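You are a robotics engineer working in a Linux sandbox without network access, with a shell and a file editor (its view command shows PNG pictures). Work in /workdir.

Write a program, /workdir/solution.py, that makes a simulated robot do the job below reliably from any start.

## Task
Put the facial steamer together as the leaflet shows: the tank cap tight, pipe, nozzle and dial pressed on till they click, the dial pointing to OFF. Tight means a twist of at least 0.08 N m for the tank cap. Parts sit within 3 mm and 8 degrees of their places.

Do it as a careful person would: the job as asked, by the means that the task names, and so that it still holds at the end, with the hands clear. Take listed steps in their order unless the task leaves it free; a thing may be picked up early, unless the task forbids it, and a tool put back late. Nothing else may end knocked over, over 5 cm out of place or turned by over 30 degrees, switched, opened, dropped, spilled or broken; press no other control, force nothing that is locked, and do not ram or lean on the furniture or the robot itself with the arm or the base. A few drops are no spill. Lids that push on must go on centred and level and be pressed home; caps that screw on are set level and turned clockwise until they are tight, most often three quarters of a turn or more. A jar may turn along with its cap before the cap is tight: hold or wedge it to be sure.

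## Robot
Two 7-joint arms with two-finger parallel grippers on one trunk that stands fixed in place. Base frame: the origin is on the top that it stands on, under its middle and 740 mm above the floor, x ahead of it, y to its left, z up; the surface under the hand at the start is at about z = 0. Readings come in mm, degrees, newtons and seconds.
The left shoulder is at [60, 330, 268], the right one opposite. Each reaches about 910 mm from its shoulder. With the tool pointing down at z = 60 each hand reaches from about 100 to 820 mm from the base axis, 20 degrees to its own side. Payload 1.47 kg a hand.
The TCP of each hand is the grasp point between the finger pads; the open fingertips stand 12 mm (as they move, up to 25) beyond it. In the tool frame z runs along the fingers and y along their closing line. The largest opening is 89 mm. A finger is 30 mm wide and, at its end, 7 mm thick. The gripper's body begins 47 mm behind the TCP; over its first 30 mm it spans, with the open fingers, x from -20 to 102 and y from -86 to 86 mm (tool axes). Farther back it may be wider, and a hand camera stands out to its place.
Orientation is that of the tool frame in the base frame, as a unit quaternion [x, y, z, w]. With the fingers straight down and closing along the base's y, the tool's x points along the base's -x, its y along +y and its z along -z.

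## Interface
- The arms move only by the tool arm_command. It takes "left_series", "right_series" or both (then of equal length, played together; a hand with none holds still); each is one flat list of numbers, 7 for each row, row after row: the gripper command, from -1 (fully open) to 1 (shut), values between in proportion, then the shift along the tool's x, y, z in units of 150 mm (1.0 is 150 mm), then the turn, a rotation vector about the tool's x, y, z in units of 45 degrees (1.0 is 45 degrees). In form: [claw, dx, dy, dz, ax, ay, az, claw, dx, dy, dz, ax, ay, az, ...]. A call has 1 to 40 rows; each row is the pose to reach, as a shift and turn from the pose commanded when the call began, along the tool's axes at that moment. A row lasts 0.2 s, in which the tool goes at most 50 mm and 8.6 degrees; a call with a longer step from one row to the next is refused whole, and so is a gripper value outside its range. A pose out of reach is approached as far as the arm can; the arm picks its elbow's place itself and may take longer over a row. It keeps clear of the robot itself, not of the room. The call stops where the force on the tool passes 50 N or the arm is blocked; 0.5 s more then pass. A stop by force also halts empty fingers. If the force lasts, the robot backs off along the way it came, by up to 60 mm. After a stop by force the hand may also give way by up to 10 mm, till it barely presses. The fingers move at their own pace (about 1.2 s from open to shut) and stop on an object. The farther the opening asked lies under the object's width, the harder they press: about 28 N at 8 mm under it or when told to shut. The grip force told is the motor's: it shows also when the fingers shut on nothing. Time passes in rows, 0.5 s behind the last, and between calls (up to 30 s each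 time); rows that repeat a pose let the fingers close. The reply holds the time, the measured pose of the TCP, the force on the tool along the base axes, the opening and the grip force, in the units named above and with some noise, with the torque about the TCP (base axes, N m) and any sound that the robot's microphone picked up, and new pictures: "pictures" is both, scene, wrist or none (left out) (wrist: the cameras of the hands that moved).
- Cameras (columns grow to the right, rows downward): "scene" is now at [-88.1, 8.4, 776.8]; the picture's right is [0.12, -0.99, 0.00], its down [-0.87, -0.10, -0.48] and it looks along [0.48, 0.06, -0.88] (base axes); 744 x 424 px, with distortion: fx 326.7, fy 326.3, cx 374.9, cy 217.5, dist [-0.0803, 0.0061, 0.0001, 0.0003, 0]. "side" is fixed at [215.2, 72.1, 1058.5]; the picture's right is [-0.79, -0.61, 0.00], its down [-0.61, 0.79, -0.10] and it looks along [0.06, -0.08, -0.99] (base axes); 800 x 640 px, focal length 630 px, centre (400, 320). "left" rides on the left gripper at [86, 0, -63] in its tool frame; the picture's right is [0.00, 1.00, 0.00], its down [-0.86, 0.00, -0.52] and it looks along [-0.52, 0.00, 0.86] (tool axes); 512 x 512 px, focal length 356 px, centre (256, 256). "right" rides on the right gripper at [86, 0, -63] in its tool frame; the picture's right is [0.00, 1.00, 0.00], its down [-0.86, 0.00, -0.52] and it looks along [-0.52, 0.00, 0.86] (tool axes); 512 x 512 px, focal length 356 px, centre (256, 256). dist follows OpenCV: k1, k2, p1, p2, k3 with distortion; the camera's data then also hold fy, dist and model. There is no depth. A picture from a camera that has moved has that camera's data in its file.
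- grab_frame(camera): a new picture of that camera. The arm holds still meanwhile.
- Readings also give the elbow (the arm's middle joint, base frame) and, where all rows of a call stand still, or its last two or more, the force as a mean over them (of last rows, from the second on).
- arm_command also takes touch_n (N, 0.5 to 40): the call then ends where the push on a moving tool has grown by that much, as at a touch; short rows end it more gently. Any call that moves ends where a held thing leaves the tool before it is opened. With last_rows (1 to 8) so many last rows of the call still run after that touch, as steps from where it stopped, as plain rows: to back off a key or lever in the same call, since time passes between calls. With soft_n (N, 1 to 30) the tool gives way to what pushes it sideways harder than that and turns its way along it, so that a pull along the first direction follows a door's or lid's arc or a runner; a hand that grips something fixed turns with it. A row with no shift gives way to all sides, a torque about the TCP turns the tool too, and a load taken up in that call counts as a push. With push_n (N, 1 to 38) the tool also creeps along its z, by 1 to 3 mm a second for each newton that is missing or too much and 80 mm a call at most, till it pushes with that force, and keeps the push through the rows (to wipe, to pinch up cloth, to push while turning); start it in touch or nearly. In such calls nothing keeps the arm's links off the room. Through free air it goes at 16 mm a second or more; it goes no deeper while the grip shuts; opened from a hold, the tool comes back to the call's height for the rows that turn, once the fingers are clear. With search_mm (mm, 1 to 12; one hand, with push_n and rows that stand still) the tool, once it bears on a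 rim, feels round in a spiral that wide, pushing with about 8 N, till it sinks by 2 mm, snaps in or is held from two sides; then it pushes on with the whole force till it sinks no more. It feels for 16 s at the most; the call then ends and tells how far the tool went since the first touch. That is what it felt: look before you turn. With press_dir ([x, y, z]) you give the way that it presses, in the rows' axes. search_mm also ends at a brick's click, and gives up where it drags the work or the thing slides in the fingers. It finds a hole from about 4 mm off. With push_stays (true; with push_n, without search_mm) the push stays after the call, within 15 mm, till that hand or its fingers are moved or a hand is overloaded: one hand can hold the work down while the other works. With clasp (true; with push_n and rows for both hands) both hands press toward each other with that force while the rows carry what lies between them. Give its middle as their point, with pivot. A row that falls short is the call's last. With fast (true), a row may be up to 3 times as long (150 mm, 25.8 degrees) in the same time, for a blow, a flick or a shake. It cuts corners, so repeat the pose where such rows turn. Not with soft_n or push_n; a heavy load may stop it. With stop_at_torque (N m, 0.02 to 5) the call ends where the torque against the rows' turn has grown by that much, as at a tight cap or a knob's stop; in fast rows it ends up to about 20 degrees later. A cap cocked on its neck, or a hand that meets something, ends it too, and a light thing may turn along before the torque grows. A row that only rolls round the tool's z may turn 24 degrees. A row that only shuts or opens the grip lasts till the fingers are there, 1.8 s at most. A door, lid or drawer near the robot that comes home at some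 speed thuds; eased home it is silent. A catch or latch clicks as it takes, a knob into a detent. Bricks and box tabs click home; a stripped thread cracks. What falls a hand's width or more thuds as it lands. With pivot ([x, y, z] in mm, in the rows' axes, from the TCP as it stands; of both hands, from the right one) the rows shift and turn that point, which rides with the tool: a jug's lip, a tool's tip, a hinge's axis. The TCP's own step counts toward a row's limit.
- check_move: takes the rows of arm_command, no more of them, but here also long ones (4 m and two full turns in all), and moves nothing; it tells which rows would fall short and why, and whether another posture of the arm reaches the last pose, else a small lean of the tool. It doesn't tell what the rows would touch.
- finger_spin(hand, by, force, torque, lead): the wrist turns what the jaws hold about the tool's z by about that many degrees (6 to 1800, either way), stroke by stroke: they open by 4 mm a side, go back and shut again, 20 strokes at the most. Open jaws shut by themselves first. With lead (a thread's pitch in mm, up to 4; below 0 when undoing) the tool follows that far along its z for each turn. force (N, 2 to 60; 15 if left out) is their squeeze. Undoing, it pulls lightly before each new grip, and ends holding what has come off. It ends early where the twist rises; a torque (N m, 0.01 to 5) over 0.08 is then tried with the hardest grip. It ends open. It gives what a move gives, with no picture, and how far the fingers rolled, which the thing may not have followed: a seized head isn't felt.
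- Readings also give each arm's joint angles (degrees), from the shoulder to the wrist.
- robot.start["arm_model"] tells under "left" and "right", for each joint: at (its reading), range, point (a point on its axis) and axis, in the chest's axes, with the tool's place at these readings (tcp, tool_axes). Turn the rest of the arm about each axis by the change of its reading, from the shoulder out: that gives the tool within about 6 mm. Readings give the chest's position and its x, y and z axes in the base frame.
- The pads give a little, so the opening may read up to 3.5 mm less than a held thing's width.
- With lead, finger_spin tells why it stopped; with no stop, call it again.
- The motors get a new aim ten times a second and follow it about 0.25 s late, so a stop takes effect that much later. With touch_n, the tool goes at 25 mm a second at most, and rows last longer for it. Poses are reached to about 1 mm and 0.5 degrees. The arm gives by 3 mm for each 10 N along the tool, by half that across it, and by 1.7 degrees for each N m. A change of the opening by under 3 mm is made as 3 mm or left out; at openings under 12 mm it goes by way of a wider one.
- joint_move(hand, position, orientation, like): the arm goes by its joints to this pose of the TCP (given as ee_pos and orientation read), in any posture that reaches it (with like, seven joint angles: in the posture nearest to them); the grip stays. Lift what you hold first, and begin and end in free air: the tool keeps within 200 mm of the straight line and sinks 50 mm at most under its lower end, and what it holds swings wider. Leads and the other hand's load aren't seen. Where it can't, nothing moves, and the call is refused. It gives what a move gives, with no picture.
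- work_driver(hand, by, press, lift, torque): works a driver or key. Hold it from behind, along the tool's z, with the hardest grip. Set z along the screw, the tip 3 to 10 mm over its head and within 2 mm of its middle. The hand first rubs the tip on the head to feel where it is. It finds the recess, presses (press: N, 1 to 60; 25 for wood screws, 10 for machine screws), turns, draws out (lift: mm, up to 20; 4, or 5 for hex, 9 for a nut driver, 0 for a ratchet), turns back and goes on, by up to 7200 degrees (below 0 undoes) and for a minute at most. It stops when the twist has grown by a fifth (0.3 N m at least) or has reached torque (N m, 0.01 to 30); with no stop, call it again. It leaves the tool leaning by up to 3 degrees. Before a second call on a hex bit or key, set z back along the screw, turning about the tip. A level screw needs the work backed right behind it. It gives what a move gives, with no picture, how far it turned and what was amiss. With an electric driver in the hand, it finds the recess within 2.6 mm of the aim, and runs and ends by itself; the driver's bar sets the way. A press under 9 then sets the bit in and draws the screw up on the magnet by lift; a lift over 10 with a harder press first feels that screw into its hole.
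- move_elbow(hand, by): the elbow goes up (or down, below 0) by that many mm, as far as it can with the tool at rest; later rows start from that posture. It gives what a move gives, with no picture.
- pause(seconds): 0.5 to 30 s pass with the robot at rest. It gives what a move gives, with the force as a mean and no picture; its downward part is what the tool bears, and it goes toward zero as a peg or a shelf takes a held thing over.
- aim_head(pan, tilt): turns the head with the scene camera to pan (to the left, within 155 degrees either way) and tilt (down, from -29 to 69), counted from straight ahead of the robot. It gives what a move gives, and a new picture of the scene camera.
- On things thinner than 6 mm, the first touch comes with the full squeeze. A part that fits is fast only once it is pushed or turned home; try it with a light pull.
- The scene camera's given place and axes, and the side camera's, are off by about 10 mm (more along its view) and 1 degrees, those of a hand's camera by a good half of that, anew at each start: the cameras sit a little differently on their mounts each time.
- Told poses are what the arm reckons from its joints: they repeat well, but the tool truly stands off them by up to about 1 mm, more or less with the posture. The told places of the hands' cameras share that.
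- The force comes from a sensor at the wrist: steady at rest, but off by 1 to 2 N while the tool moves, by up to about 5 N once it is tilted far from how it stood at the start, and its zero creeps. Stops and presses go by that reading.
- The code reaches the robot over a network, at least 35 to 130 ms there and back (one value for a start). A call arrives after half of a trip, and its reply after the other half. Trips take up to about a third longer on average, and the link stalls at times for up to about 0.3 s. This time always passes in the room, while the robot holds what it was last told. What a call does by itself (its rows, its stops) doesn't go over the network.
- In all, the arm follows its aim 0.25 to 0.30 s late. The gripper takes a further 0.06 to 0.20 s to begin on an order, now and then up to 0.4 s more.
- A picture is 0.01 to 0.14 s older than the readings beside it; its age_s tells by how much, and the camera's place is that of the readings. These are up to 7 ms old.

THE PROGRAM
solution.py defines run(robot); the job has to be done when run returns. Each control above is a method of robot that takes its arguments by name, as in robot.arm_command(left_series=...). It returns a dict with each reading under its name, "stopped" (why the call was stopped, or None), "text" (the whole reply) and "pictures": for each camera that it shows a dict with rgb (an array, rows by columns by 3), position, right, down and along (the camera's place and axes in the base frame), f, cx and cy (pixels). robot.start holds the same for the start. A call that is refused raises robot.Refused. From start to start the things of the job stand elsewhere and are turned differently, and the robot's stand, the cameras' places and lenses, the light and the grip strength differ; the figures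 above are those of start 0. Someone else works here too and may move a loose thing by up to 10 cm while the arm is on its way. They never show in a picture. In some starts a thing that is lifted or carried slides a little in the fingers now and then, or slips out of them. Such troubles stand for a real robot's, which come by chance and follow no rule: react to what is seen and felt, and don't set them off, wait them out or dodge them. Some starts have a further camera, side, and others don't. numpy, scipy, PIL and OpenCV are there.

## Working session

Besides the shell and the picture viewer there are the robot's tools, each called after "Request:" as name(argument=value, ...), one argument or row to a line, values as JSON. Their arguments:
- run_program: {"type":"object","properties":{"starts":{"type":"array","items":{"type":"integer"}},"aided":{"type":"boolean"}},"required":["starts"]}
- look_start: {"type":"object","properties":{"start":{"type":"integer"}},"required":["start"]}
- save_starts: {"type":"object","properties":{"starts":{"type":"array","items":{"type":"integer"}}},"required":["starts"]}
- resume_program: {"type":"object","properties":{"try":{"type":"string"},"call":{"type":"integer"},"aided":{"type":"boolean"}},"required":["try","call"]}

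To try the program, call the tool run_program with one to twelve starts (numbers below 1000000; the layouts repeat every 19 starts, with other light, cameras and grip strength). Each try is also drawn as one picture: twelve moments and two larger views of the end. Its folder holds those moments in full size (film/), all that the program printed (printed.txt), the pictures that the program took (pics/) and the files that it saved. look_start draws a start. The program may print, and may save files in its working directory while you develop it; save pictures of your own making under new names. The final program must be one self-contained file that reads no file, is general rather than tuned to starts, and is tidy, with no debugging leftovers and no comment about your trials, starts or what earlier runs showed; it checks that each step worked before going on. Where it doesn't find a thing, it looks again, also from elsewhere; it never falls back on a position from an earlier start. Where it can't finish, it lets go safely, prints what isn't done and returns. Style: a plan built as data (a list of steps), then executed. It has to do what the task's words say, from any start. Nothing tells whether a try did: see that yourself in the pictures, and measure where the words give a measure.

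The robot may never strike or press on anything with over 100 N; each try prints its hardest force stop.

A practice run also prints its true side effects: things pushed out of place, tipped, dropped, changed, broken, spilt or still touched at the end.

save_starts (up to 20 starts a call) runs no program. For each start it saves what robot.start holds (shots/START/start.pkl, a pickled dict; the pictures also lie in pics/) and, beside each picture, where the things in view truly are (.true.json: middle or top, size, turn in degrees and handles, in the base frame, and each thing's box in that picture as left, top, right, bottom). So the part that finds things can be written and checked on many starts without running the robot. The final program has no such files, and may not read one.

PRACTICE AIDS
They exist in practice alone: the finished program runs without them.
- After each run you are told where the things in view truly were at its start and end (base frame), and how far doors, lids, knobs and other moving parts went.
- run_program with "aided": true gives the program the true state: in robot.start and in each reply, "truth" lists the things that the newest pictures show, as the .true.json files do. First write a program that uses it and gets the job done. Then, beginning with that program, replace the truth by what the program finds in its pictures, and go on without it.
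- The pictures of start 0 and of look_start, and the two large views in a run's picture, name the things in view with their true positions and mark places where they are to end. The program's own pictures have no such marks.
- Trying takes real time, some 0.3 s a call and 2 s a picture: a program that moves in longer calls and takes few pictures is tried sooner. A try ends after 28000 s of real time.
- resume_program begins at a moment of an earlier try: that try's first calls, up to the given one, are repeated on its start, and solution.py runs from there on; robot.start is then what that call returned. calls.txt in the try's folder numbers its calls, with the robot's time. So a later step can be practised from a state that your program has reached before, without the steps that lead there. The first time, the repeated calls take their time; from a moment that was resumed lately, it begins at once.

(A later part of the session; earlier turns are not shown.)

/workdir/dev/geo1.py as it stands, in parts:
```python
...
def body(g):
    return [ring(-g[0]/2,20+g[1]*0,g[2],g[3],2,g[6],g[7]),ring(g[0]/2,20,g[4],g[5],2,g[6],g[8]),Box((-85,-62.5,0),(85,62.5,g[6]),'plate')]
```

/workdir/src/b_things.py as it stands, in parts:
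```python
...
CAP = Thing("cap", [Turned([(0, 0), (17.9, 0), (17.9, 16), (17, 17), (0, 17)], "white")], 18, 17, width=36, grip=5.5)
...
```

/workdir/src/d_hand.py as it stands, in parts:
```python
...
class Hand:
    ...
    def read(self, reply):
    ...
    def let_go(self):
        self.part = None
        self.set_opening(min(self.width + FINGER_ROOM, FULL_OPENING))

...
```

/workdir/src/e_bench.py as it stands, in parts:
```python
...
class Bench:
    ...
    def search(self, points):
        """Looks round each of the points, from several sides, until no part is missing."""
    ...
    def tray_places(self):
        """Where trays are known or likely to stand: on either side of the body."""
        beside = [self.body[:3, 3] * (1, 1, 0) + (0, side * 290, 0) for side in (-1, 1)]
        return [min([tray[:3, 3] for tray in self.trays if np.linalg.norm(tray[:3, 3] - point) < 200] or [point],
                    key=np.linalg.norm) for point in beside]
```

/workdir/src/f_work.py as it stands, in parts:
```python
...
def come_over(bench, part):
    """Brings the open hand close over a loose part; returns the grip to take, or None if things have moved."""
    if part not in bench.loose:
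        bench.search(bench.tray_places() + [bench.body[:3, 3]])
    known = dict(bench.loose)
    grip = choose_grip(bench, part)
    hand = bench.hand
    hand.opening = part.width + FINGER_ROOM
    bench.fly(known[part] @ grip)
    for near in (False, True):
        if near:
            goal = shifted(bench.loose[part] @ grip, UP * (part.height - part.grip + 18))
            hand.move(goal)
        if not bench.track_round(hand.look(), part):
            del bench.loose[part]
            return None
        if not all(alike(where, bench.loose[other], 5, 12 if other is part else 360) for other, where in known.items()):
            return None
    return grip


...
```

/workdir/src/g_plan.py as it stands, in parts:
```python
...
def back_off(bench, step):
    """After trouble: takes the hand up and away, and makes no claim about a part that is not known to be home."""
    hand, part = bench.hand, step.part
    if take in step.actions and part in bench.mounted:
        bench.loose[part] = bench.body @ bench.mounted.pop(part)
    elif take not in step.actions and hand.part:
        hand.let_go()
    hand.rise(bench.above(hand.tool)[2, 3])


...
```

```bash
cd /workdir && cat dev/build.py dev/wrap.py dev/v.py
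```

```text
"""build.py final | [until=N] [resume=RUN:step.action[:call]] [hook=file]"""
import sys,glob,pickle,ast
src=''.join(open(f).read() for f in sorted(glob.glob('/workdir/src/*.py')))
o=dict(a.split('=') for a in sys.argv[1:] if '=' in a)
if 'final' not in sys.argv:
    res=None
    if 'resume' in o:
        run,ij,*c=o['resume'].split(':'); i,j=map(int,ij.split('.'))
        st=pickle.load(open(glob.glob(f'/workdir/runs/{run}*/states.pkl')[0],'rb'))
        k=[k for k in st if k[:2]==(i,j) and (not c or k[2]==int(c[0]))][0]; res=(k[2],i,j,st[k]); print('resume at call',k[2])
    src+='\n_RESUME=%r\n_UNTIL=%d\n_PAD=%d\n_HOOK=None\n'%(res,int(o.get('until',99)),int(o.get('pad',0)))+open('/workdir/dev/wrap.py').read()
    if 'hook' in o: src+=open(o['hook']).read()
ast.parse(src); open('/workdir/solution.py','w').write(src)
print(len(src.splitlines()),'lines')


# ---- DEV WRAPPER ----
import sys as _sys, pickle as _pk, time as _time, traceback as _tb
np.set_printoptions(precision=1, suppress=True, linewidth=220)
_NAMES={'steamer body':BODY,'charcoal filter':FILTER,'water tank':TANK,'tank cap':CAP,'steam pipe':PIPE,'aroma basket':BASKET,'aroma wick':WICK,'swivel nozzle':NOZZLE,'dial knob':DIAL}
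_BY={t.name:t for t in _NAMES.values()}
_TRUTH={}; _LOG=[]; _FITS=[]; _STATES={}; _P=[None]
def _tpose(t):
    p=upright(t['centre'][0],t['centre'][1],t['foot_top_z'][0],t['yaw'])
    return p@pose((0,9,0)) if 'nozzle' in t['name'] else p
def _who(skip=2):
    f=_sys._getframe(skip); o=[]
    while f and f.f_code.co_name not in('run','_run'):
        n=f.f_code.co_name
        if not n.startswith(('_','<')) and n not in('play','call','carry_out'): o.append(n)
        f=f.f_back
    return '>'.join(reversed(o))
class _Proxy:
    def __init__(s,robot): s.r=robot; s.n=_RESUME[0] if _RESUME else 0; s.start=robot.start; s.Refused=robot.Refused; s.keep('start',{},robot.start); s.bench=None
    def keep(s,name,kw,rep):
        for t in rep.get('truth') or []:
            if t['name'] in _NAMES: _TRUTH[_NAMES[t['name']]]=t
        r=dict(rep); r['pictures']={k:{**p,'rgb':cv2.imencode('.png',np.asarray(p['rgb']),[16,1])[1]} for k,p in (rep.get('pictures') or {}).items()}
        _LOG.append((s.n,name,kw,r))
    def __getattr__(s,name):
        def call(**kw):
            try: rep=getattr(s.r,name)(**kw)
            except s.Refused as e:
                print('   REFUSED',name,_who(),str(e)[:200]); _LOG.append((s.n,name,kw,None)); raise
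            s.n+=1
            s.keep(name,kw,rep)
            if name=='check_move':
                if 'short' in rep['text']: print('   check',_who(),rep['text'][:110])
                elif not _STATES.get('okay'): _STATES['okay']=1; print('   check ok text:',rep['text'][:200])
                return rep
            side=next((k[:-7] for k in kw if k.endswith('_series')),kw.get('camera',kw.get('hand')))
            if side in('left','right'):
                T=pose(rep[side+'_ee_pos'],Rotation.from_quat(rep[side+'_orientation']).as_rotvec(degrees=True))
                extra=[l[:130] for l in rep['text'].split('\n') if not l.startswith(('left','right','chest','head','t:'))]
                if kw.get('pictures'): print('%d LOOK %s %s %s'%(s.n,side[0],_who(),T[:3,3]))
                else: print('%d t%.0f %s %s %s yaw%.0f j7 %.0f F%s T%s w%.1f'%(s.n,rep['t'],side[0],_who(),T[:3,3],yaw_of(T),rep[side+'_joint angles'][6],np.array(rep.get(side+'_mean force',rep[side+'_force'])),rep[side+'_ft_torque'],rep[side+'_width']),{k:v for k,v in kw.items() if k in('push_n','search_mm')} or '',extra or '')
            else: print(s.n,name,kw)
            return rep
        return call
_refine=refine
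def refine(view,solids,guess,others,slack,reach=5.0,axes=ORIGIN):
    r=_refine(view,solids,guess,others,slack,reach,axes)
    th=next((t for t in _NAMES.values() if t.solids is solids),BODY if solids[0] is BODY.solids[0] else None)
    who=_who().split('>')[-3:]
    e=''
    if th in _TRUTH:
        g=_tpose(_TRUTH[th]); e='err%s'%(r.pose-g)[:3,3]+(' %.1f'%wrap(bearing(r.pose[:,0])-bearing(g[:,0])) if th.period or th is DIAL else '')+(' TILT%d'%_TRUTH[th]['tilt'] if _TRUTH[th]['tilt'] else '')
    print('      fit %s %s %.2f/%.2f at%s moved%s %s'%(th.name if th else solids[0].tint,'>'.join(who),r.support,r.shown,r.pose[:3,3],(r.pose-guess)[:3,3],e))
    _FITS.append((_P[0].n,th and th.name,who,view.camera,[(type(s).__name__,vars(s)) for s in solids],guess,[(type(s).__name__,vars(s),w) for s,w in others],slack,reach,axes,r.pose,r.support,r.shown,_TRUTH.get(th)))
    return r
_solve=solve_mount
def solve_mount(shots,mount):
    m,b,s=_solve(shots,mount); d=inverse(mount)@m
    print('   MOUNT',d[:3,3],turn_of(d).round(2).tolist(),'support %.2f'%s,'body err',(b-_tpose(_TRUTH[BODY]))[:2,3] if BODY in _TRUTH else b[:2,3])
    return m,b,s
_mark=mark_offset
def mark_offset(view,dial):
    m=_mark(view,dial)
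    print('      mark',m if m is None else 'dial yaw %.1f'%wrap(bearing(dial[:,0])+m),'true',_TRUTH.get(DIAL,{}).get('yaw'))
    return m
def _plain(v):
    if isinstance(v,Thing): return ('thing',v.name)
    if isinstance(v,Hand): return ('hand',v.side)
    if isinstance(v,np.ndarray): return ('array',v.tolist())
    if isinstance(v,dict): return ('dict',[(_plain(k),_plain(x)) for k,x in v.items()])
    if isinstance(v,(list,set)): return (type(v).__name__,[_plain(x) for x in v])
    return ('raw',v.item() if isinstance(v,np.generic) else v)
def _unplain(v,b):
    k,x=v
    return {'thing':lambda:_BY[x],'hand':lambda:b.hands[x=='right'],'array':lambda:np.array(x),'dict':lambda:{_unplain(p,b):_unplain(q,b) for p,q in x},'list':lambda:[_unplain(p,b) for p in x],'set':lambda:{_unplain(p,b) for p in x},'raw':lambda:x}[k]()
def _state(b): return [{k:_plain(v) for k,v in vars(o).items() if k not in('robot','hands')} for o in (b,*b.hands)]
def _restore(b,st):
    for o,d in zip((b,*b.hands),st):
        for k,v in d.items(): setattr(o,k,_unplain(v,b))
_init=Bench.__init__
def _init2(b,robot):
    _init(b,robot); robot.bench=b
    if _RESUME: _restore(b,_RESUME[3])
Bench.__init__=_init2
def _traced(i,j,f):
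    def _g(bench,part):
        _STATES[i,j,_P[0].n]=_state(bench)
        print('== step %d.%d %s %s (call %d, cpu %.0f)'%(i,j,f.__name__,part.name,_P[0].n,_time.process_time()))
        if _TRUTH.get(part): print('      truth',_TRUTH[part]['centre'],_TRUTH[part]['yaw'],_TRUTH[part]['tilt'],_TRUTH[part]['foot_top_z'])
        return f(bench,part)
    return _g
PLAN[:]=[Step(s.aim,s.part,tuple(_traced(i,j,f) for j,f in enumerate(s.actions) if not _RESUME or (i,j)>=_RESUME[1:3])) for i,s in enumerate(PLAN) if (not _RESUME or i>=_RESUME[1]) and i<=_UNTIL]
_run=run
def run(robot):
    _P[0]=p=_Proxy(robot)
    try:
        if _HOOK: _HOOK(p)
        else: _run(p)
    except Exception: print(_tb.format_exc()[-1500:])
    finally:
        _pk.dump((_LOG,_FITS),open('log.pkl','wb')); _pk.dump(_STATES,open('states.pkl','wb'))
        print('END calls',p.n,'cpu %.0f'%_time.process_time())
        for k in range(_PAD): print()
        if _PAD: print('TROUBLES',_TROUBLES)
_TROUBLES=[]
def _tinit(self,*a):
    Exception.__init__(self,*a); _TROUBLES.append((_P[0].n,a[0])); print('!! TROUBLE',a[0])
Trouble.__init__=_tinit
import sys, pickle, time, json, glob
for f in sorted(glob.glob('/workdir/src/[a-z]_*.py')): exec(open(f).read())
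np.set_printoptions(precision=1, suppress=True, linewidth=200)
NAMES={'steamer body':BODY,'charcoal filter':FILTER,'water tank':TANK,'tank cap':CAP,'steam pipe':PIPE,'aroma basket':BASKET,'aroma wick':WICK,'swivel nozzle':NOZZLE,'dial knob':DIAL,'left steamer tray':TRAY,'right steamer tray':TRAY}
def true_pose(t):
    p=upright(t['centre'][0],t['centre'][1],t['foot_top_z'][0],t['yaw'])
    if 'nozzle' in t['name']: p=p@pose((0,9,0))
    return p
def grid(c,reach,step,z):
    a=np.arange(-reach,reach+.1,step); return np.array([(c[0]+x,c[1]+y,z) for x in a for y in a])
def rests_of(thing,step):
    n=max(1,math.ceil(thing.period/math.degrees(step/min(thing.radius*1.2,60 if thing is BODY else 999))/1.5))
    return [upright(0,0,0,k*thing.period/n) for k in range(n)]
def draw(view,rgb,items,S=2,gamma=.7):
    im=cv2.resize(np.clip(255*(np.asarray(rgb)[:,:,::-1]/255)**gamma,0,255).astype(np.uint8),None,fx=S,fy=S,interpolation=cv2.INTER_CUBIC)
    for solids,where,others in items:
        m=Match(view,solids,where,others,3.)
        for u,o,c,r,tol in zip(view.project(apply(where,m.shape.points)),m.offsets,m.clearness,m.shape.rim,m.tolerance):
            good=abs(o)<tol and c>.5
            cv2.circle(im,tuple(int(x) for x in np.round((u+.5)*S-.5)),1,((0,255,0) if r else (255,255,0)) if good else ((0,0,255) if r else (255,0,255)),-1)
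    return im
def rgb_of(view): return np.clip(view.colours@np.linalg.inv(CHANNELS.T),0,255)
def tool_of(rep,side):
    T=np.eye(4); T[:3,:3]=Rotation.from_quat(rep[side+'_orientation']).as_matrix(); T[:3,3]=rep[side+'_ee_pos']; return T
def wrist_of(rep,side):
    W=told_camera(rep['pictures'][side]); W[:3,3]=rep[side+'_ee_pos']; return W
def own(rep,side): return placed(finger_solids(rep[side+'_width']),tool_of(rep,side))
def load(run):
    L,F=pickle.load(open(glob.glob(f'/workdir/runs/{run}*/log.pkl')[0],'rb')); return {n:(name,kw,r) for n,name,kw,r in L if r},F
def pic_of(rep):
    p=dict(next(iter(rep['pictures'].values()))); p['rgb']=cv2.imdecode(p['rgb'],1); return p
def solid_of(kind,d):
    o=object.__new__(globals()[kind]); vars(o).update(d); return o
BY={t.name:t for t in NAMES.values()}
def fit_of(L,f):
    n,name,who,cam,sol,guess,oth,slack,reach,axes,res,sup,shown,truth=f
    return View(pic_of(L[n][2]),cam),[solid_of(*s) for s in sol],[(solid_of(k,d),w) for k,d,w in oth]
def crop(v,solids,where,others,size=260,half=None,h=None,dots=True,gamma=.7):
    P=np.vstack([apply(w,list(s.lines(apply(inverse(w),v.eye),5))[0]) for s,w in placed(solids,where)]); u=v.project(P); c=(u.min(0)+u.max(0))/2; half=half or (u.max(0)-u.min(0)).max()*.62
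    S=size/2/half; M=np.array([[-S,0,size/2+S*c[0]],[0,-S,size/2+S*c[1]]])
    im=cv2.warpAffine(np.clip(255*(rgb_of(v)[:,:,::-1]/255)**gamma,0,255).astype(np.uint8),M,(size,size),flags=cv2.INTER_CUBIC)
    if dots:
        m=Match(v,solids,where,others,3.)
        for q,o,cl,r,tol in zip(v.project(apply(where,m.shape.points))@M[:,:2].T+M[:,2],m.offsets,m.clearness,m.shape.rim,m.tolerance):
            good=abs(o)<tol and cl>.5
            cv2.circle(im,tuple(int(x) for x in np.round(q)),1,((0,255,0) if r else (255,255,0)) if good else ((0,0,255) if r else (255,0,255)),-1)
    return im
def sheet(ims,cols,f='/workdir/dev/a.png'):
    ims=ims+[ims[0]*0]*(-len(ims)%cols); cv2.imwrite(f,np.vstack([np.hstack(ims[k:k+cols]) for k in range(0,len(ims),cols)]))
def label(im,t): cv2.putText(im,t,(3,12),0,.42,(0,0,0),3); cv2.putText(im,t,(3,12),0,.42,(0,255,255),1); return im
```

```bash
cd /workdir && grep -v scan_part runs/020_start3/printed.txt | cut -c1-200 | head -170
```

```text
== step 9.0 take nozzle (call 349, cpu 1)
      truth [270.0, -273.0, 41.0] -72.0 0 [4.0, 78.0]
   check ok text: every row is in reach
352 t529 r take>come_over>fly>rise>move [268.2 -13.1 225.2] yaw-123 j7 -6 F[-0.1  0.4  0.4] T[-0.04, -0.03, 0.01] w53.7  
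353 t531 r take>come_over>fly>move [ 278.1 -271.4  224.6] yaw-163 j7 -2 F[0.1 0.1 0.5] T[-0.01, 0.01, 0.01] w53.7  
354 LOOK r take>come_over>look [ 278.1 -271.4  224.5]
      fit nozzle track_round>track>fit_part 0.83/1.00 at[ 278.9 -271.1    4. ] moved[0.6 0.2 0. ] err[ 0.4 -0.9  0. ] -1.2
355 t534 r take>come_over>move [ 278.  -270.8  112. ] yaw-163 j7 -2 F[0.2 0.2 0.6] T[-0.04, 0.02, 0.01] w53.7  
356 LOOK r take>come_over>look [ 278.  -270.8  112. ]
      fit nozzle track_round>track>fit_part 0.72/1.00 at[ 278.1 -271.     4. ] moved[-0.8  0.1  0. ] err[-0.4 -0.8  0. ] -2.0
357 t536 r take>settle>move [ 277.7 -271.5   99.3] yaw-164 j7 -1 F[ 0.1 -0.2  0.8] T[0.01, 0.01, 0.01] w53.7  
358 t539 r take>feel [ 277.8 -271.4   52.6] yaw-164 j7 -1 F[-0.1  0.2  0.5] T[-0.04, -0.02, 0.02] w53.7  
359 t540 r take>set_opening [ 277.7 -271.5   52.7] yaw-164 j7 -1 F[-0.1 -0.   0.7] T[-0.05, -0.03, 0.01] w40.0  
360 t542 r take>feel [ 277.4 -271.6   67.6] yaw-164 j7 -1 F[0.  0.1 0.2] T[-0.02, -0.01, 0.0] w40.0  
== step 9.1 bring nozzle (call 360, cpu 1)
      truth [270.0, -274.0, 56.0] -72.0 0 [19.0, 93.0]
362 t544 r bring>fly>rise>move [ 277.5 -271.4  249.2] yaw-164 j7 -1 F[0.  0.  0.2] T[-0.01, -0.01, 0.0] w40.0  
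363 t546 r bring>fly>move [267.9 -12.6 248.2] yaw-183 j7 48 F[ 0.  -0.1  0.4] T[0.01, 0.0, 0.01] w40.0  
364 LOOK r bring>look [268.1 -13.1 248.2]
      fit body bring>see_body 0.78/0.96 at[248.5  31.8  -0.2] moved[-0.4 -0.1 -0.2] err[-0.5 -0.2 -0.2] -0.1
365 t548 r bring>move [268.2 -14.1 229.1] yaw-183 j7 48 F[-0.2 -0.1  0.1] T[0.0, -0.03, 0.01] w40.0  
366 LOOK r bring>look [268.3 -14.  229.4]
      fit nozzle bring>see_held 0.55/0.96 at[268.6 -14.  180.7] moved[-0.  -0.2  0. ] err[-0.4  0.3 -0.3] -1.3
      fit body bring>see_body 0.77/0.93 at[248.7  31.8  -0.3] moved[ 0.2  0.  -0.3] err[-0.3 -0.2 -0.3] -0.1
      fit white bring>see_seat 0.77/0.69 at[248.6  31.9  -0.3] moved[-0.   0.1  0. ] 
367 t550 r bring>settle>move [267.7 -13.4 218.9] yaw-183 j7 48 F[0.3 0.1 0.2] T[-0.03, 0.04, 0.01] w40.0  
== step 9.2 insert nozzle (call 367, cpu 2)
      truth [260.0, -13.0, 207.0] -92.0 0 [170.0, 244.0]
368 t555 r insert>feel [267.7 -13.  189.9] yaw-183 j7 49 F[0.  0.  0.6] T[0.0, -0.01, 0.01] w40.0  ["stopped in row 22 (right hand): the force on the tool changed by as much as was asked; the commande
369 t557 r insert>push [268.  -12.7 188.6] yaw-183 j7 49 F[-1.5 -1.5  5.1] T[-0.11, 0.06, 0.01] w40.0 {'push_n': 6} 
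370 t559 r insert>push [267.7 -13.  188.4] yaw-183 j7 49 F[-0.5 -0.8  7.3] T[-0.03, 0.0, 0.01] w40.0 {'push_n': 8.0} 
== step 9.3 release nozzle (call 370, cpu 2)
      truth [260.0, -13.0, 177.0] -92.0 0 [140.0, 214.0]
371 t561 r release>let_go>set_opening [267.7 -13.1 188.5] yaw-183 j7 49 F[-0.2 -0.1  0.8] T[0.0, -0.02, 0.01] w53.2  
372 t562 r release>move [268.2 -13.7 244.2] yaw-183 j7 48 F[0.3 0.4 0.6] T[-0.07, 0.04, 0.0] w53.2  
373 LOOK r release>look [268.1 -13.6 244. ]
      fit body release>see_body 0.69/1.00 at[248.5  32.   -0.4] moved[-0.2  0.2 -0.4] err[-0.5 -0.  -0.4] -0.2
      fit nozzle release 0.40/1.00 at[266.9 -13.1 139.3] moved[-1.1  0.1  0. ] err[1.9 0.3 2.3] 2.2 TILT7
== step 9.4 press_home nozzle (call 373, cpu 2)
      truth [256.0, -13.0, 178.0] -92.0 7 [137.0, 218.0]
375 t566 r press_home>set_opening [268.1 -13.6 244. ] yaw-183 j7 48 F[0.3 0.3 0.6] T[-0.06, 0.05, 0.0] w0.0  
376 t567 r press_home>settle>move [279.4 -14.  236.2] yaw-183 j7 51 F[0.1 0.2 0.8] T[-0.04, 0.04, 0.01] w0.0  
377 t569 r press_home>feel [280.1 -12.8 230.5] yaw-183 j7 52 F[ 0.  -0.2  1.5] T[0.0, 0.04, 0.0] w0.0  ["stopped in row 7 (right hand): the force on the tool changed by as much as was asked; the comma
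378 t571 r press_home>push [280.1 -13.3 230.3] yaw-183 j7 52 F[-0.1 -0.3  5.1] T[0.0, 0.06, 0.0] w0.0 {'push_n': 6} 
379 t573 r press_home>push [279.4 -13.5 227.2] yaw-183 j7 52 F[ 1.7 -0.4 11.9] T[-0.02, 0.12, 0.02] w0.0 {'push_n': 13} 
380 t575 r press_home>push [279.9 -14.4 226. ] yaw-183 j7 52 F[ 2.2 -0.6 19.5] T[-0.02, 0.17, 0.01] w0.0 {'push_n': 20} 
381 t577 r press_home>push [281.1 -14.  223.1] yaw-183 j7 52 F[ 4.1 -0.4 24.8] T[-0.07, 0.23, 0.02] w0.0 {'push_n': 26} 
382 t579 r press_home>push [282.1 -14.3 222.5] yaw-183 j7 51 F[ 7.8 -0.1 31.9] T[-0.06, 0.19, 0.07] w0.0 {'push_n': 32} ['heard: snap']
383 t580 r press_home>move [281.1 -15.5 237.7] yaw-183 j7 51 F[-0.1 -0.1  0.6] T[0.01, 0.01, 0.01] w0.0  
384 t581 r press_home>move [282.5 -14.3 243.1] yaw-183 j7 51 F[0.1 0.  0.7] T[-0.01, 0.04, 0.0] w0.0  
== step 10.0 take dial (call 384, cpu 2)
      truth [295.0, 247.0, 13.0] -150.0 0 [4.0, 21.0]
385 t582 r take>come_over>choose_grip>use>park>rise>move [282.6 -14.2 330.3] yaw-183 j7 49 F[ 0.  -0.3  0.6] T[0.02, 0.02, 0.01] w0.0  
386 t586 r take>come_over>choose_grip>use>park>move [ 295.2 -426.2  328. ] yaw-202 j7 11 F[-0.1  0.2  0.7] T[-0.04, -0.02, 0.0] w0.0  
   check take>come_over>choose_grip>cheapest>in_reach>reaches left hand would fall short: row 5, 6, 7 (row 5: the arm would meet the robot's body; short by 3.0 mm and 7.0 d
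   check take>come_over>choose_grip>cheapest>in_reach>reaches left hand would fall short: row 7, 8 (row 7: joint 2, 7 at its end (1 is at the shoulder); short by 12.0 mm an
   check take>come_over>choose_grip>cheapest>in_reach>reaches left hand would fall short: row 5, 6, 7 (row 5: the arm would meet the robot's body; short by 3.0 mm and 7.0 d
   check take>come_over>choose_grip>in_reach>reaches left hand would fall short: row 5 (row 5: joint 2, 4 at its end (1 is at the shoulder); short by 71.0 mm and 0
   check take>come_over>choose_grip>cheapest>in_reach>reaches left hand would fall short: row 7 (row 7: joint 2, 7 at its end (1 is at the shoulder); short by 34.0 mm and 1
   check take>come_over>choose_grip>cheapest>in_reach>reaches left hand would fall short: row 5, 6, 8 (row 5: the arm would meet the robot's body; short by 4.0 mm and 13.0 
   check take>come_over>choose_grip>in_reach>reaches left hand would fall short: row 5, 6 (row 5: the arm would meet the robot's body; short by 8.0 mm and 0.0 degr
   check take>come_over>choose_grip>cheapest>in_reach>reaches left hand would fall short: row 5, 6, 8 (row 5: the arm would meet the robot's body; short by 4.0 mm and 14.0 
403 t590 l take>come_over>fly>move [294.4 250.4 254.9] yaw-72 j7 105 F[ 0.  -0.5 -0.5] T[0.07, 0.0, 0.0] w37.2  
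404 LOOK l take>come_over>look [294.5 250.4 255. ]
      fit dial track_round>track>fit_part 0.91/1.00 at[296.1 247.6   4. ] moved[0.7 1.  0. ] err[1.1 0.6 0. ] 2.7
      mark dial yaw -152.2 true -150.0
405 t593 l take>come_over>move [294.6 251.1  65.8] yaw-77 j7 93 F[ 0.5 -0.3 -0.6] T[0.03, 0.07, -0.01] w37.2  
406 LOOK l take>come_over>look [294.7 251.1  66. ]
      fit dial track_round>track>fit_part 0.77/1.00 at[295.1 248.2   4. ] moved[-0.9  0.6  0. ] err[0.1 1.2 0. ] -2.2
      mark dial yaw -158.2 true -150.0
407 t595 l take>settle>move [294.7 251.1  53.1] yaw-83 j7 86 F[ 0.6 -0.7 -0.7] T[0.09, 0.08, -0.01] w37.2  
408 t596 l take>feel [294.7 251.5  35.3] yaw-83 j7 84 F[ 0.3 -0.4 -0.3] T[0.06, 0.04, 0.0] w37.2  
409 t598 l take>set_opening [294.6 251.6  35.3] yaw-83 j7 84 F[ 0.3 -0.5 -0.4] T[0.07, 0.05, 0.0] w24.0  
410 t599 l take>feel [294.2 251.7  50.4] yaw-83 j7 86 F[ 0.1 -0.6 -0.8] T[0.07, 0.01, -0.01] w24.0  
== step 10.1 bring dial (call 410, cpu 3)
      truth [295.0, 247.0, 28.0] -150.0 0 [19.0, 36.0]
   check bring>cheapest>in_reach>reaches left hand would fall short: row 6, 7 (row 6: the arm would meet the robot's body; short by 7.0 mm and 44.0 deg
!! TROUBLE the hand cannot set the dial on its seat
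Trying to click the dial on, pointing to OFF: the hand cannot set the dial on its seat.
412 t601 l back_off>let_go>set_opening [294.3 251.6  50.3] yaw-83 j7 86 F[ 0.3 -0.5 -0.7] T[0.09, 0.05, -0.01] w36.7  
413 t603 l back_off>rise>move [294.4 251.5 254.9] yaw-83 j7 95 F[ 0.4 -0.4 -0.8] T[0.05, 0.05, -0.01] w36.7  
== step 10.0 take dial (call 413, cpu 3)
      truth [306.0, 250.0, 13.0] -150.0 0 [4.0, 21.0]
414 t604 l take>come_over>search>overlook>use>park>rise>move [294.4 251.4 330.5] yaw-83 j7 96 F[ 0.6 -0.2 -0.8] T[0.02, 0.08, -0.01] w36.7  
415 t607 l take>come_over>search>overlook>use>park>move [296.9 425.3 329.9] yaw-158 j7 16 F[ 0.5 -0.5 -0.8] T[0.07, 0.06, 0.0] w36.7  
417 t610 r take>come_over>search>overlook>fly>move [ 384.2 -235.5  330.8] yaw-164 j7 -0 F[0.1 0.  0.6] T[0.0, 0.0, 0.0] w0.0  
418 LOOK r take>come_over>search>overlook>look [ 384.  -236.   330.8]
      fit grey come_over>search>scan_tray 0.81/0.92 at[ 240.1 -278.     0. ] moved[-0.3  0.1  0. ] 
      fit grey come_over>search>scan_tray 0.81/0.92 at[ 240.1 -278.     0. ] moved[-0.3  0.1  0. ] 
      fit grey come_over>search>scan_tray 0.45/0.86 at[ 211.3 -246.7    0. ] moved[-5.1 -0.6  0. ] 
420 t613 r take>come_over>search>overlook>fly>move [ 320.5 -254.7  255. ] yaw-164 j7 0 F[ 0.1 -0.1  0.8] T[0.01, 0.02, 0.01] w0.0  
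421 LOOK r take>come_over>search>overlook>look [ 320.6 -254.7  254.9]
422 t616 r take>come_over>search>overlook>use>park>rise>move [ 320.8 -254.9  330.5] yaw-164 j7 0 F[ 0.4 -0.1  0.3] T[0.0, 0.06, 0.0] w0.0  
423 t618 r take>come_over>search>overlook>use>park>move [ 296.  -425.6  329.8] yaw-202 j7 11 F[ 0.1 -0.2  0.6] T[0.01, 0.01, 0.01] w0.0  
425 t620 l take>come_over>search>overlook>fly>move [401.8 322.4 329.8] yaw-181 j7 6 F[ 0.1 -0.8 -0.6] T[0.12, 0.01, 0.0] w36.7  
426 LOOK l take>come_over>search>overlook>look [401.7 322.6 329.8]
      fit grey come_over>search>scan_tray 0.91/0.93 at[252.1 326.2   0. ] moved[-7.8  0.3  0. ] 
      fit grey come_over>search>scan_tray 0.91/0.93 at[252.1 326.4   0. ] moved[0.2 0.5 0. ] 
      fit grey come_over>search>scan_tray 0.42/0.92 at[221.7 302.4   0. ] moved[1.8 0.5 0. ] 
428 t623 l take>come_over>search>overlook>fly>move [335.7 324.3 255. ] yaw-181 j7 9 F[ 0.1 -0.3 -0.6] T[0.04, 0.01, 0.0] w36.7  
429 LOOK l take>come_over>search>overlook>look [335.7 324.3 254.9]
      mark dial yaw -150.6 true -150.0
432 t628 l take>come_over>fly>move [300.2 256.6 255.4] yaw-226 j7 -22 F[ 0.6 -0.4 -0.3] T[0.04, 0.08, -0.02] w36.7  
433 LOOK l take>come_over>look [300.3 256.7 255.4]
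      fit dial track_round>track>fit_part 0.80/1.00 at[306.4 250.    4. ] moved[-0.4 -0.2  0. ] err[0.4 0.  0. ] -0.6
      mark dial yaw -150.0 true -150.0
434 t632 l take>come_over>move [299.5 256.7  68.1] yaw-225 j7 4 F[ 0.5 -0.7 -0.3] T[0.08, 0.06, -0.01] w36.7  
435 LOOK l take>come_over>look [299.6 256.6  68.3]
      fit dial track_round>track>fit_part 0.98/1.00 at[306.5 249.6   4. ] moved[ 0.1 -0.4  0. ] err[ 0.5 -0.4  0. ] -0.0
      mark dial yaw -147.4 true -150.0
436 t634 l take>settle>move [299.8 255.9  55.1] yaw-222 j7 10 F[ 0.6 -0.6 -0.5] T[0.07, 0.07, 0.0] w36.7  
437 t635 l take>feel [299.  256.4  36.6] yaw-222 j7 12 F[ 0.6 -0.9 -0.5] T[0.11, 0.06, 0.0] w36.7  
438 t637 l take>set_opening [299.  256.4  36.6] yaw-222 j7 12 F[ 0.6 -0.7 -0.3] T[0.09, 0.03, 0.01] w24.0  
439 t638 l take>feel [299.4 256.   51.5] yaw-222 j7 10 F[ 0.4 -0.6 -0.5] T[0.08, 0.04, 0.0] w24.0  
== step 10.1 bring dial (call 439, cpu 8)
      truth [307.0, 250.0, 28.0] -150.0 0 [19.0, 36.0]
441 t641 l bring>fly>rise>move [298.9 256.1 264.6] yaw-222 j7 13 F[ 0.6 -0.8 -0.3] T[0.12, 0.08, 0.0] w24.0  
442 t643 l bring>fly>move [201.2  31.6 264.1] yaw-168 j7 98 F[ 0.2 -0.7  0.1] T[0.09, 0.03, 0.03] w24.0  
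443 LOOK l bring>look [201.4  31.9 264.1]
      fit body bring>see_body 0.69/1.00 at[249.   31.4  -0.2] moved[ 0.5 -0.6 -0.2] err[-0.  -0.6 -0.2] -0.2
444 t646 l bring>move [202.   32.1 102.1] yaw-168 j7 113 F[ 0.3 -0.6  0.4] T[0.07, 0.06, 0.02] w24.0  
445 LOOK l bring>look [202.1  31.8 102.4]
      fit dial bring>see_held 0.78/1.00 at[212.   34.   69.8] moved[-0.1  0.   0. ] err[-0.  -0.  -0.2] 2.9
      mark dial yaw -92.5 true -96.0
      fit body bring>see_body 0.76/0.70 at[248.4  31.9  -0.7] moved[-0.6  0.6 -0.7] err[-0.6 -0.1 -0.7] 0.0
446 t648 l bring>settle>move [202.2  31.2  91.8] yaw-169 j7 114 F[ 0.2 -0.3  0.1] T[0.04, 0.03, 0.0] w24.0  
447 t649 l bring>settle>move [202.4  31.6  90.6] yaw-169 j7 114 F[ 0.2 -0.5  0.1] T[0.06, 0.04, 0.02] w24.0  
448 t650 l bring>settle>move [201.1  31.4  90.6] yaw-169 j7 114 F[ 0.7 -0.7  0.2] T[0.09, 0.11, 0.03] w24.0  
== step 10.2 insert dial (call 448, cpu 9)
      truth [211.0, 33.0, 67.0] -96.0 0 [58.0, 76.0]
449 t652 l insert>feel [201.4  31.8  86. ] yaw-169 j7 115 F[ 0.5 -0.7  0.4] T[0.1, 0.08, 0.03] w24.0  ["stopped in row 6 (left hand): the force on the tool changed by as much as was asked; the command
450 t654 l insert>push [201.8  31.7  78.7] yaw-168 j7 117 F[0.6 0.9 4.2] T[0.16, -0.03, 0.05] w24.0 {'push_n': 6} 
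451 t656 l insert>push [201.6  31.8  78.7] yaw-169 j7 117 F[1.6 0.9 7.9] T[0.12, -0.03, 0.04] w24.0 {'push_n': 8.0} 
== step 10.3 release dial (call 451, cpu 9)
      truth [211.0, 34.0, 55.0] -96.0 1 [46.0, 64.0]
452 t658 l release>let_go>set_opening [201.6  31.9  78.8] yaw-168 j7 117 F[ 0.2 -0.8  0.6] T[0.11, 0.01, 0.04] w36.7  
453 t659 l release>move [201.9  32.6 107.3] yaw-169 j7 112 F[ 0.4 -0.8  0. ] T[0.11, 0.04, 0.03] w36.7  
454 LOOK l release>look [201.9  32.5 107.2]
      fit body release>see_body 0.77/0.77 at[248.7  32.   -0.6] moved[ 0.3  0.1 -0.6] err[-0.3  0.  -0.6] -0.0
      fit dial release 0.98/1.00 at[211.7  34.   45.6] moved[-0.1  0.  -0. ] err[ 0.7 -0.  -0.4] 3.0
      mark dial yaw -93.4 true -96.0
== step 10.4 press_home dial (call 454, cpu 9)
      truth [211.0, 34.0, 55.0] -96.0 0 [46.0, 63.0]
   check press_home>cheapest>in_reach>reaches left hand would fall short: row 5, 6, 7 (row 5: the arm would meet the robot's body; short by 0.0 mm and 8.0 d
   check press_home>cheapest>in_reach>reaches left hand would fall short: row 8 (row 8: joint 2, 7 at its end (1 is at the shoulder); short by 61.0 mm and 1
458 t662 l press_home>fly>rise>move [201.7  32.4 255.1] yaw-169 j7 97 F[ 0.6 -0.7  0.2] T[0.09, 0.09, 0.03] w36.7  
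459 t667 l press_home>fly>move [214.   31.7 254.9] yaw56 j7 -39 F[ 0.2 -0.5 -0.1] T[0.09, 0.02, 0.0] w36.7  
460 t670 l press_home>fly>move [219.7  31.6 255.7] yaw-18 j7 -96 F[ 0.4 -0.8  0.1] T[0.13, 0.04, 0.01] w36.7  
461 t672 l press_home>set_opening [219.8  31.7 254.9] yaw-18 j7 -96 F[ 0.3 -0.7 -0.1] T[0.1, 0.05, 0.01] w0.0  
462 t674 l press_home>settle>move [219.2  32.1  95. ] yaw-18 j7 -85 F[ 0.3 -0.4  0.4] T[0.07, 0.05, 0.0] w0.0  
463 t675 l press_home>feel [219.5  31.7  90.6] yaw-18 j7 -85 F[ 0.2 -0.4  1. ] T[0.08, 0.06, 0.0] w0.0  ["stopped in row 5 (left hand): the force on the tool changed by as much as was asked; the comma
464 t677 l press_home>push [219.8  31.2  90.5] yaw-18 j7 -85 F[0.1 1.7 6. ] T[0.19, 0.11, -0.01] w0.0 {'push_n': 6} 
465 t679 l press_home>push [219.7  31.4  90.3] yaw-18 j7 -85 F[ 1.4  1.6 13. ] T[0.14, 0.16, -0.03] w0.0 {'push_n': 13} 
466 t681 l press_home>push [219.5  31.6  90.1] yaw-18 j7 -84 F[ 2.2  1.1 20.2] T[0.22, 0.13, -0.01] w0.0 {'push_n': 20} 
467 t683 l press_home>push [219.6  31.8  89.3] yaw-18 j7 -85 F[ 1.6  1.8 26.4] T[0.24, 0.25, -0.02] w0.0 {'push_n': 26} ['heard: snap']
468 t684 l press_home>move [218.7  32.1 110.7] yaw-18 j7 -87 F[ 0.5 -0.6 -0.2] T[0.09, 0.04, 0.0] w0.0  
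== step 11.0 park_both body (call 468, cpu 10)
      truth [249.0, 32.0, 32.0] -93.0 0 [0.0, 63.0]
469 t686 l park_both>rise>move [218.4  31.2 329.5] yaw-18 j7 -99 F[ 0.4 -0.6 -0.2] T[0.1, 0.05, 0.0] w0.0  
470 t691 l park_both>park>move [339.8 300.2 330.9] yaw-231 j7 -11 F[ 0.1 -0.8  0. ] T[0.12, 0.0, -0.01] w0.0  
471 t693 l park_both>park>move [296.7 425.4 330.6] yaw-158 j7 36 F[ 0.1 -0.6 -0.2] T[0.1, 0.0, 0.0] w0.0  
The steamer is put together.
END calls 471 cpu 10
```

```bash
cd /workdir && python - <<'E'
import re
p='src/g_plan.py'; s=open(p).read()
s=s.replace('''    if take in step.actions and part in bench.mounted:
        bench.loose[part] = bench.body @ bench.mounted.pop(part)
    elif take not in step.actions and hand.part:
        hand.let_go()
''','''    if hand.part in bench.mounted:
        hand.let_go()
    elif part is not CAP and part in bench.mounted:
        bench.loose[part] = bench.body @ bench.mounted.pop(part)
''')
open(p,'w').write(s)
p='src/f_work.py'; s=open(p).read()
s=s.replace("bench.search(bench.tray_places() + [bench.body[:3, 3]])","bench.search([bench.hand.tool[:3, 3] * (1, 1, 0)] + bench.tray_places() + [bench.body[:3, 3]])")
open(p,'w').write(s)
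E
python dev/build.py pad=60
```

```text
1566 lines
```

Request:
run_program(
  starts=[0,1,2,4,5,6,9,10,11,13,14,16],
  aided=true,
)

```text
start 0: the program ran to its end; ended at 603 s after 393 calls; force stops 0; side effects: none; picture: runs/021_start0/film.png
truly, at the start (base frame, mm): steamer body middle [299.0, 13.0, 32.0], turned -78.0 degrees; charcoal filter middle [345.0, 257.0, 19.0], turned -90.0 degrees; water tank middle [335.0, 322.0, 53.0], turned -90.0 degrees; aroma basket middle [271.0, -175.0, 18.0], turned -95.0 degrees; aroma wick middle [340.0, -186.0, 23.0], turned -95.0 degrees; tank cap middle [275.0, 192.0, 13.0], turned -90.0 degrees; steam pipe middle [321.0, -340.0, 54.0], turned -95.0 degrees; swivel nozzle middle [320.0, -257.0, 41.0], turned -75.0 degrees; dial knob middle [345.0, 197.0, 13.0], turned -150.0 degrees; steamer leaflet middle [590.0, -49.0, 133.0], turned -77.0 degrees; right steamer tray middle [293.0, -262.0, 7.0], turned -95.0 degrees; left steamer tray middle [305.0, 277.0, 7.0], turned -90.0 degrees; honey stock carton middle [690.0, 375.0, 55.0], turned -91.0 degrees; olive stock carton middle [690.0, -430.0, 55.0], turned -92.0 degrees
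truly, at the end (base frame, mm): steamer body middle [299.0, 13.0, 32.0], turned -78.0 degrees; charcoal filter middle [312.0, 59.0, 60.0], turned -109.0 degrees; water tank middle [312.0, 59.0, 94.0], turned 118.0 degrees; aroma basket middle [330.0, -25.0, 141.0], turned -92.0 degrees; aroma wick middle [330.0, -24.0, 149.0], turned -83.0 degrees; tank cap middle [312.0, 59.0, 139.0], turned 143.0 degrees; steam pipe middle [330.0, -25.0, 95.0], turned -53.0 degrees; swivel nozzle middle [322.0, -28.0, 168.0], turned -73.0 degrees; dial knob middle [263.0, 5.0, 54.0], turned -81.0 degrees; left steamer tray middle [305.0, 277.0, 7.0], turned -90.0 degrees; right steamer tray middle [293.0, -262.0, 7.0], turned -95.0 degrees
se>see_body 0.82/0.77 at[298.9  12.8  -0.2] moved[-0.2 -0.1 -0.2] err[-0.1 -0.2 -0.2] 0.2
      fit dial release 0.97/1.00 at[262.9   4.9  45.9] moved[ 0.2 -0.1  0. ] err[-0.1 -0.1 -0.1] 3.2
      mark dial yaw -76.9 true -81.0
== step 10.4 press_home dial (call 377, cpu 68)
      truth [263.0, 5.0, 55.0] -81.0 0 [46.0, 63.0]
   check press_home>cheapest>in_reach>reaches left hand would fall short: row 6, 7, 8 (row 6: the arm would meet the robot's body; short by 0.0 mm and 14.0 
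   check press_home>cheapest>in_reach>reaches left hand would fall short: row 5, 6, 7 (row 5: the arm would meet the robot's body; short by 0.0 mm and 33.0 
381 t573 l press_home>fly>rise>move [254.9   1.1 255.3] yaw-153 j7 70 F[-0.2  0.5 -0.1] T[-0.04, -0.04, -0.02] w36.8  
382 t578 l press_home>fly>move [262.6   2.3 254.8] yaw75 j7 -52 F[-0.3  0.3  0.2] T[-0.04, -0.04, 0.01] w36.8  
383 t581 l press_home>fly>move [267.1   3.6 255.1] yaw-17 j7 -132 F[-0.3  0.2  0.5] T[-0.01, -0.02, 0.01] w36.8  
384 t583 l press_home>set_opening [267.2   3.5 255.1] yaw-17 j7 -131 F[-0.2  0.2  0.5] T[-0.01, -0.01, 0.01] w0.0  
385 t585 l press_home>settle>move [266.8   3.3  96.3] yaw-17 j7 -108 F[-0.2  0.1  0.7] T[0.02, 0.01, 0.01] w0.0  
386 t586 l press_home>feel [267.1   3.3  91.4] yaw-17 j7 -106 F[-0.5  0.4  1. ] T[-0.03, -0.02, 0.0] w0.0  ["stopped in row 5 (left hand): the force on the tool changed by as much as was asked; the commanded pose now lies on the row's line"]
387 t589 l press_home>push [267.2   3.1  91.3] yaw-17 j7 -106 F[-1.3  2.4  5.8] T[0.05, 0.07, -0.01] w0.0 {'push_n': 6} 
388 t591 l press_home>push [267.    3.3  91. ] yaw-17 j7 -105 F[-1.2  1.8 12.5] T[0.06, 0.1, 0.0] w0.0 {'push_n': 13} 
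389 t593 l press_home>push [266.6   3.8  90. ] yaw-17 j7 -104 F[-1.2  3.1 19.9] T[0.17, 0.09, -0.01] w0.0 {'push_n': 20} ['heard: snap']
390 t594 l press_home>move [266.1   4.2 112.5] yaw-18 j7 -113 F[-0.3  0.2  0.2] T[0.01, -0.02, 0.01] w0.0  
== step 11.0 park_both body (call 390, cpu 69)
      truth [299.0, 13.0, 32.0] -78.0 0 [0.0, 63.0]
391 t596 l park_both>rise>move [266.5   4.  330. ] yaw-18 j7 -134 F[-0.4  0.1  0.2] T[0.02, -0.04, 0.02] w0.0  
392 t600 l park_both>park>move [359.3 296.5 330.6] yaw-236 j7 -48 F[-0.1  0.2  0.4] T[0.0, -0.01, 0.02] w0.0  
393 t603 l park_both>park>move [296.6 425.5 329.9] yaw-158 j7 -1 F[-0.1  0.3  0.3] T[-0.02, -0.04, 0.01] w0.0  
The steamer is put together.
END calls 393 cpu 69




























































TROUBLES []

start 1: the program ran to its end; ended at 257 s after 135 calls; force stops 0; side effects: steamer tank is still touched; picture: runs/021_start1/film.png
truly, at the start (base frame, mm): steamer body middle [180.0, -160.0, 32.0], turned -90.0 degrees; charcoal filter middle [245.0, 57.0, 19.0], turned -90.0 degrees; water tank middle [235.0, 122.0, 53.0], turned -90.0 degrees; aroma basket middle [172.0, -442.0, 18.0], turned -84.0 degrees; aroma wick middle [242.0, -439.0, 23.0], turned -84.0 degrees; tank cap middle [175.0, -8.0, 13.0], turned -90.0 degrees; steam pipe middle [253.0, -594.0, 54.0], turned -84.0 degrees; swivel nozzle middle [236.0, -513.0, 41.0], turned -64.0 degrees; dial knob middle [245.0, -3.0, 13.0], turned -150.0 degrees; steamer leaflet middle [488.0, -223.0, 133.0], turned -103.0 degrees; left steamer tray middle [205.0, 77.0, 7.0], turned -90.0 degrees; honey stock carton middle [590.0, 175.0, 55.0], turned -91.0 degrees; right steamer tray middle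 [210.0, -523.0, 7.0], turned -84.0 degrees
truly, at the end (base frame, mm): steamer body middle [180.0, -160.0, 32.0], turned -90.0 degrees; charcoal filter middle [202.0, -118.0, 60.0], turned -165.0 degrees; water tank middle [325.0, -199.0, 304.0], turned 177.0 degrees; aroma basket middle [172.0, -442.0, 18.0], turned -84.0 degrees; aroma wick middle [242.0, -439.0, 23.0], turned -84.0 degrees; tank cap middle [175.0, -8.0, 13.0], turned -90.0 degrees; steam pipe middle [253.0, -594.0, 54.0], turned -84.0 degrees; swivel nozzle middle [236.0, -513.0, 41.0], turned -64.0 degrees; dial knob middle [245.0, -3.0, 13.0], turned -150.0 degrees; steamer leaflet middle [488.0, -223.0, 133.0], turned -103.0 degrees; aloe stock carton middle [590.0, 415.0, 55.0], turned -88.0 degrees; left steamer tray middle [205.0, 77.0, 7.0], turned -90.0 degrees
6   -0.3] 10.2
      fit body bring>see_body>scan_body 0.84/0.37 at[ 165.3 -147.5   -0.1] moved[-1.9 -1.5 -0.1] err[-14.7  12.5  -0.1] -24.1
126 t239 r bring>see_body>rise>move [231.8 -85.9 330.3] yaw-125 j7 -25 F[ 0.   0.5 -0.7] T[-0.09, 0.02, 0.0] w51.2  
128 t240 r bring>see_body>overlook>fly>move [266.4 -37.1 330. ] yaw-125 j7 -20 F[-0.1  0.5 -0.7] T[-0.09, 0.0, 0.0] w51.2  
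129 LOOK r bring>see_body>overlook>look [266.3 -37.4 330. ]
      fit body bring>see_body>scan_body 0.82/0.29 at[ 183.9 -161.8   -0.1] moved[-1.4 -0.8 -0.1] err[ 3.9 -1.8 -0.1] 4.2
      fit body bring>see_body>scan_body 0.06/0.10 at[  55.7 -237.     0.1] moved[  2.4 -10.1   0.1] err[-124.3  -77.     0.1] 36.3
      fit body bring>see_body>scan_body 0.11/0.93 at[225.7 -34.1  -0.1] moved[-1.5  0.8 -0.1] err[ 45.7 125.9  -0.1] -19.6
131 t248 r bring>see_body>overlook>fly>move [ 95.2 -36.6 330. ] yaw-55 j7 -68 F[ 0.   0.5 -0.4] T[-0.08, 0.03, -0.01] w51.2  
132 LOOK r bring>see_body>overlook>look [ 95.3 -36.5 330.1]
      fit body bring>see_body>scan_body 0.12/0.81 at[198.4 -92.6   0.3] moved[-1.8 -0.6  0.3] err[18.4 67.4  0.3] 49.8
      fit body bring>see_body>scan_body 0.12/0.62 at[ 105.2 -280.5    0. ] moved[ 4.  -2.5  0. ] err[ -74.8 -120.5    0. ] 26.1
      fit body bring>see_body>scan_body 0.14/0.67 at[ 181.6 -101.6   -0.2] moved[-3.7 -0.6 -0.2] err[ 1.6 58.4 -0.2] 37.7
134 t256 r bring>see_body>overlook>fly>move [ 324.9 -199.8  329.3] yaw-195 j7 17 F[ 0.   0.4 -0.5] T[-0.07, 0.01, 0.0] w51.2  
135 LOOK r bring>see_body>overlook>look [ 324.8 -199.6  329.4]
      fit body bring>see_body>scan_body 0.92/0.32 at[ 178.  -159.2   -0.4] moved[-7.2  1.7 -0.4] err[-2.   0.8 -0.4] -2.0
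      fit body bring>see_body>scan_body 0.18/0.51 at[149.3 -64.3   0.1] moved[ 6.  -2.4  0.1] err[-30.7  95.7   0.1] 55.6
      fit body bring>see_body>scan_body 0.67/0.41 at[ 190.8 -164.3   -0.1] moved[-6.4 -0.3 -0.1] err[10.8 -4.3 -0.1] 14.4
!! TROUBLE the body is not to be seen
Trying to put the tank over the filter: the body is not to be seen.
Not done: put the tank over the filter; start the cap on the tank; screw the cap tight; click the pipe into its socket; put the basket in the pipe; put the wick in the basket; click the nozzle onto the pipe; click the dial on, pointing to OFF; take the hands away.
END calls 135 cpu 93




























































TROUBLES [(97, 'the body is not to be seen'), (116, 'the body is not to be seen'), (135, 'the body is not to be seen')]

start 2: the program ran to its end; ended at 860 s after 477 calls; force stops 0; side effects: steamer dial is still touched; picture: runs/021_start2/film.png
truly, at the start (base frame, mm): steamer body middle [299.0, 24.0, 32.0], turned -91.0 degrees; charcoal filter middle [345.0, 257.0, 19.0], turned -90.0 degrees; water tank middle [335.0, 322.0, 53.0], turned -90.0 degrees; aroma basket middle [273.0, -227.0, 18.0], turned -76.0 degrees; aroma wick middle [342.0, -215.0, 23.0], turned -76.0 degrees; tank cap middle [275.0, 192.0, 13.0], turned -90.0 degrees; steam pipe middle [375.0, -367.0, 54.0], turned -76.0 degrees; swivel nozzle middle [347.0, -289.0, 41.0], turned -56.0 degrees; dial knob middle [345.0, 197.0, 13.0], turned -150.0 degrees; steamer leaflet middle [608.0, -7.0, 133.0], turned -98.0 degrees; left steamer tray middle [305.0, 277.0, 7.0], turned -90.0 degrees; right steamer tray middle [323.0, -302.0, 7.0], turned -76.0 degrees; honey stock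 carton middle [690.0, 375.0, 55.0], turned -91.0 degrees
truly, at the end (base frame, mm): steamer body middle [299.0, 24.0, 32.0], turned -91.0 degrees; charcoal filter middle [322.0, 66.0, 60.0], turned -91.0 degrees; water tank middle [321.0, 65.0, 94.0], turned -137.0 degrees; aroma basket middle [320.0, -21.0, 141.0], turned -62.0 degrees; aroma wick middle [320.0, -20.0, 149.0], turned -77.0 degrees; tank cap middle [321.0, 65.0, 139.0], turned -107.0 degrees; steam pipe middle [320.0, -20.0, 95.0], turned -32.0 degrees; swivel nozzle middle [310.0, -21.0, 169.0], turned -90.0 degrees; dial knob middle [353.0, -47.0, 238.0], turned -157.0 degrees; steamer leaflet middle [608.0, -7.0, 133.0], turned -98.0 degrees; right steamer tray middle [323.0, -302.0, 7.0], turned -76.0 degrees; left steamer tray middle [305.0, 277.0, 7.0], turned -90.0 degrees
erlook>fly>move [355.6 -47.3 264. ] yaw-232 j7 4 F[-1.5 -0.1 -0.2] T[0.01, -0.18, 0.02] w23.6  
467 LOOK l bring>see_body>overlook>look [355.2 -47.3 263.6]
      fit body bring>see_body>scan_body 0.79/0.80 at[299.3  24.5  -0.6] moved[-2.   1.5 -0.6] err[ 0.3  0.5 -0.6] -0.2
      fit body bring>see_body>scan_body 0.75/0.75 at[275.7   0.2  -0.4] moved[-1.7 -1.9 -0.4] err[-23.3 -23.8  -0.4] 40.2
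      fit body bring>see_body>scan_body 0.39/0.90 at[348.2  20.6  -0.7] moved[-1.1  0.6 -0.7] err[49.2 -3.4 -0.7] -60.0
469 t848 l bring>fly>move [253.2  22.5 264.4] yaw-165 j7 46 F[-1.  -0.3  0.1] T[0.04, -0.09, 0.02] w23.6  
470 LOOK l bring>look [253.3  22.5 264.4]
      fit body bring>see_body 0.65/1.00 at[299.3  24.   -0.4] moved[-0.1 -0.5 -0.4] err[ 0.3  0.  -0.4] -0.3
471 t851 l bring>move [253.   22.4 102. ] yaw-165 j7 48 F[-0.9 -0.8  0. ] T[0.11, -0.09, 0.05] w23.6  
472 LOOK l bring>look [253.1  22.2 102.3]
      fit dial bring>see_held 0.64/0.90 at[262.1  24.9  69.6] moved[0.1 0.3 0. ] err[1.1 0.9 0.6] 0.9
      mark dial yaw -90.5 true -92.0
      fit body bring>see_body 0.82/0.50 at[299.3  24.3  -0.2] moved[ 0.1  0.2 -0.2] err[ 0.3  0.3 -0.2] -0.1
      fit body bring>see_body>scan_body 0.82/0.50 at[299.4  24.3  -0.2] moved[-0.9 -0.8 -0.2] err[ 0.4  0.3 -0.2] -0.2
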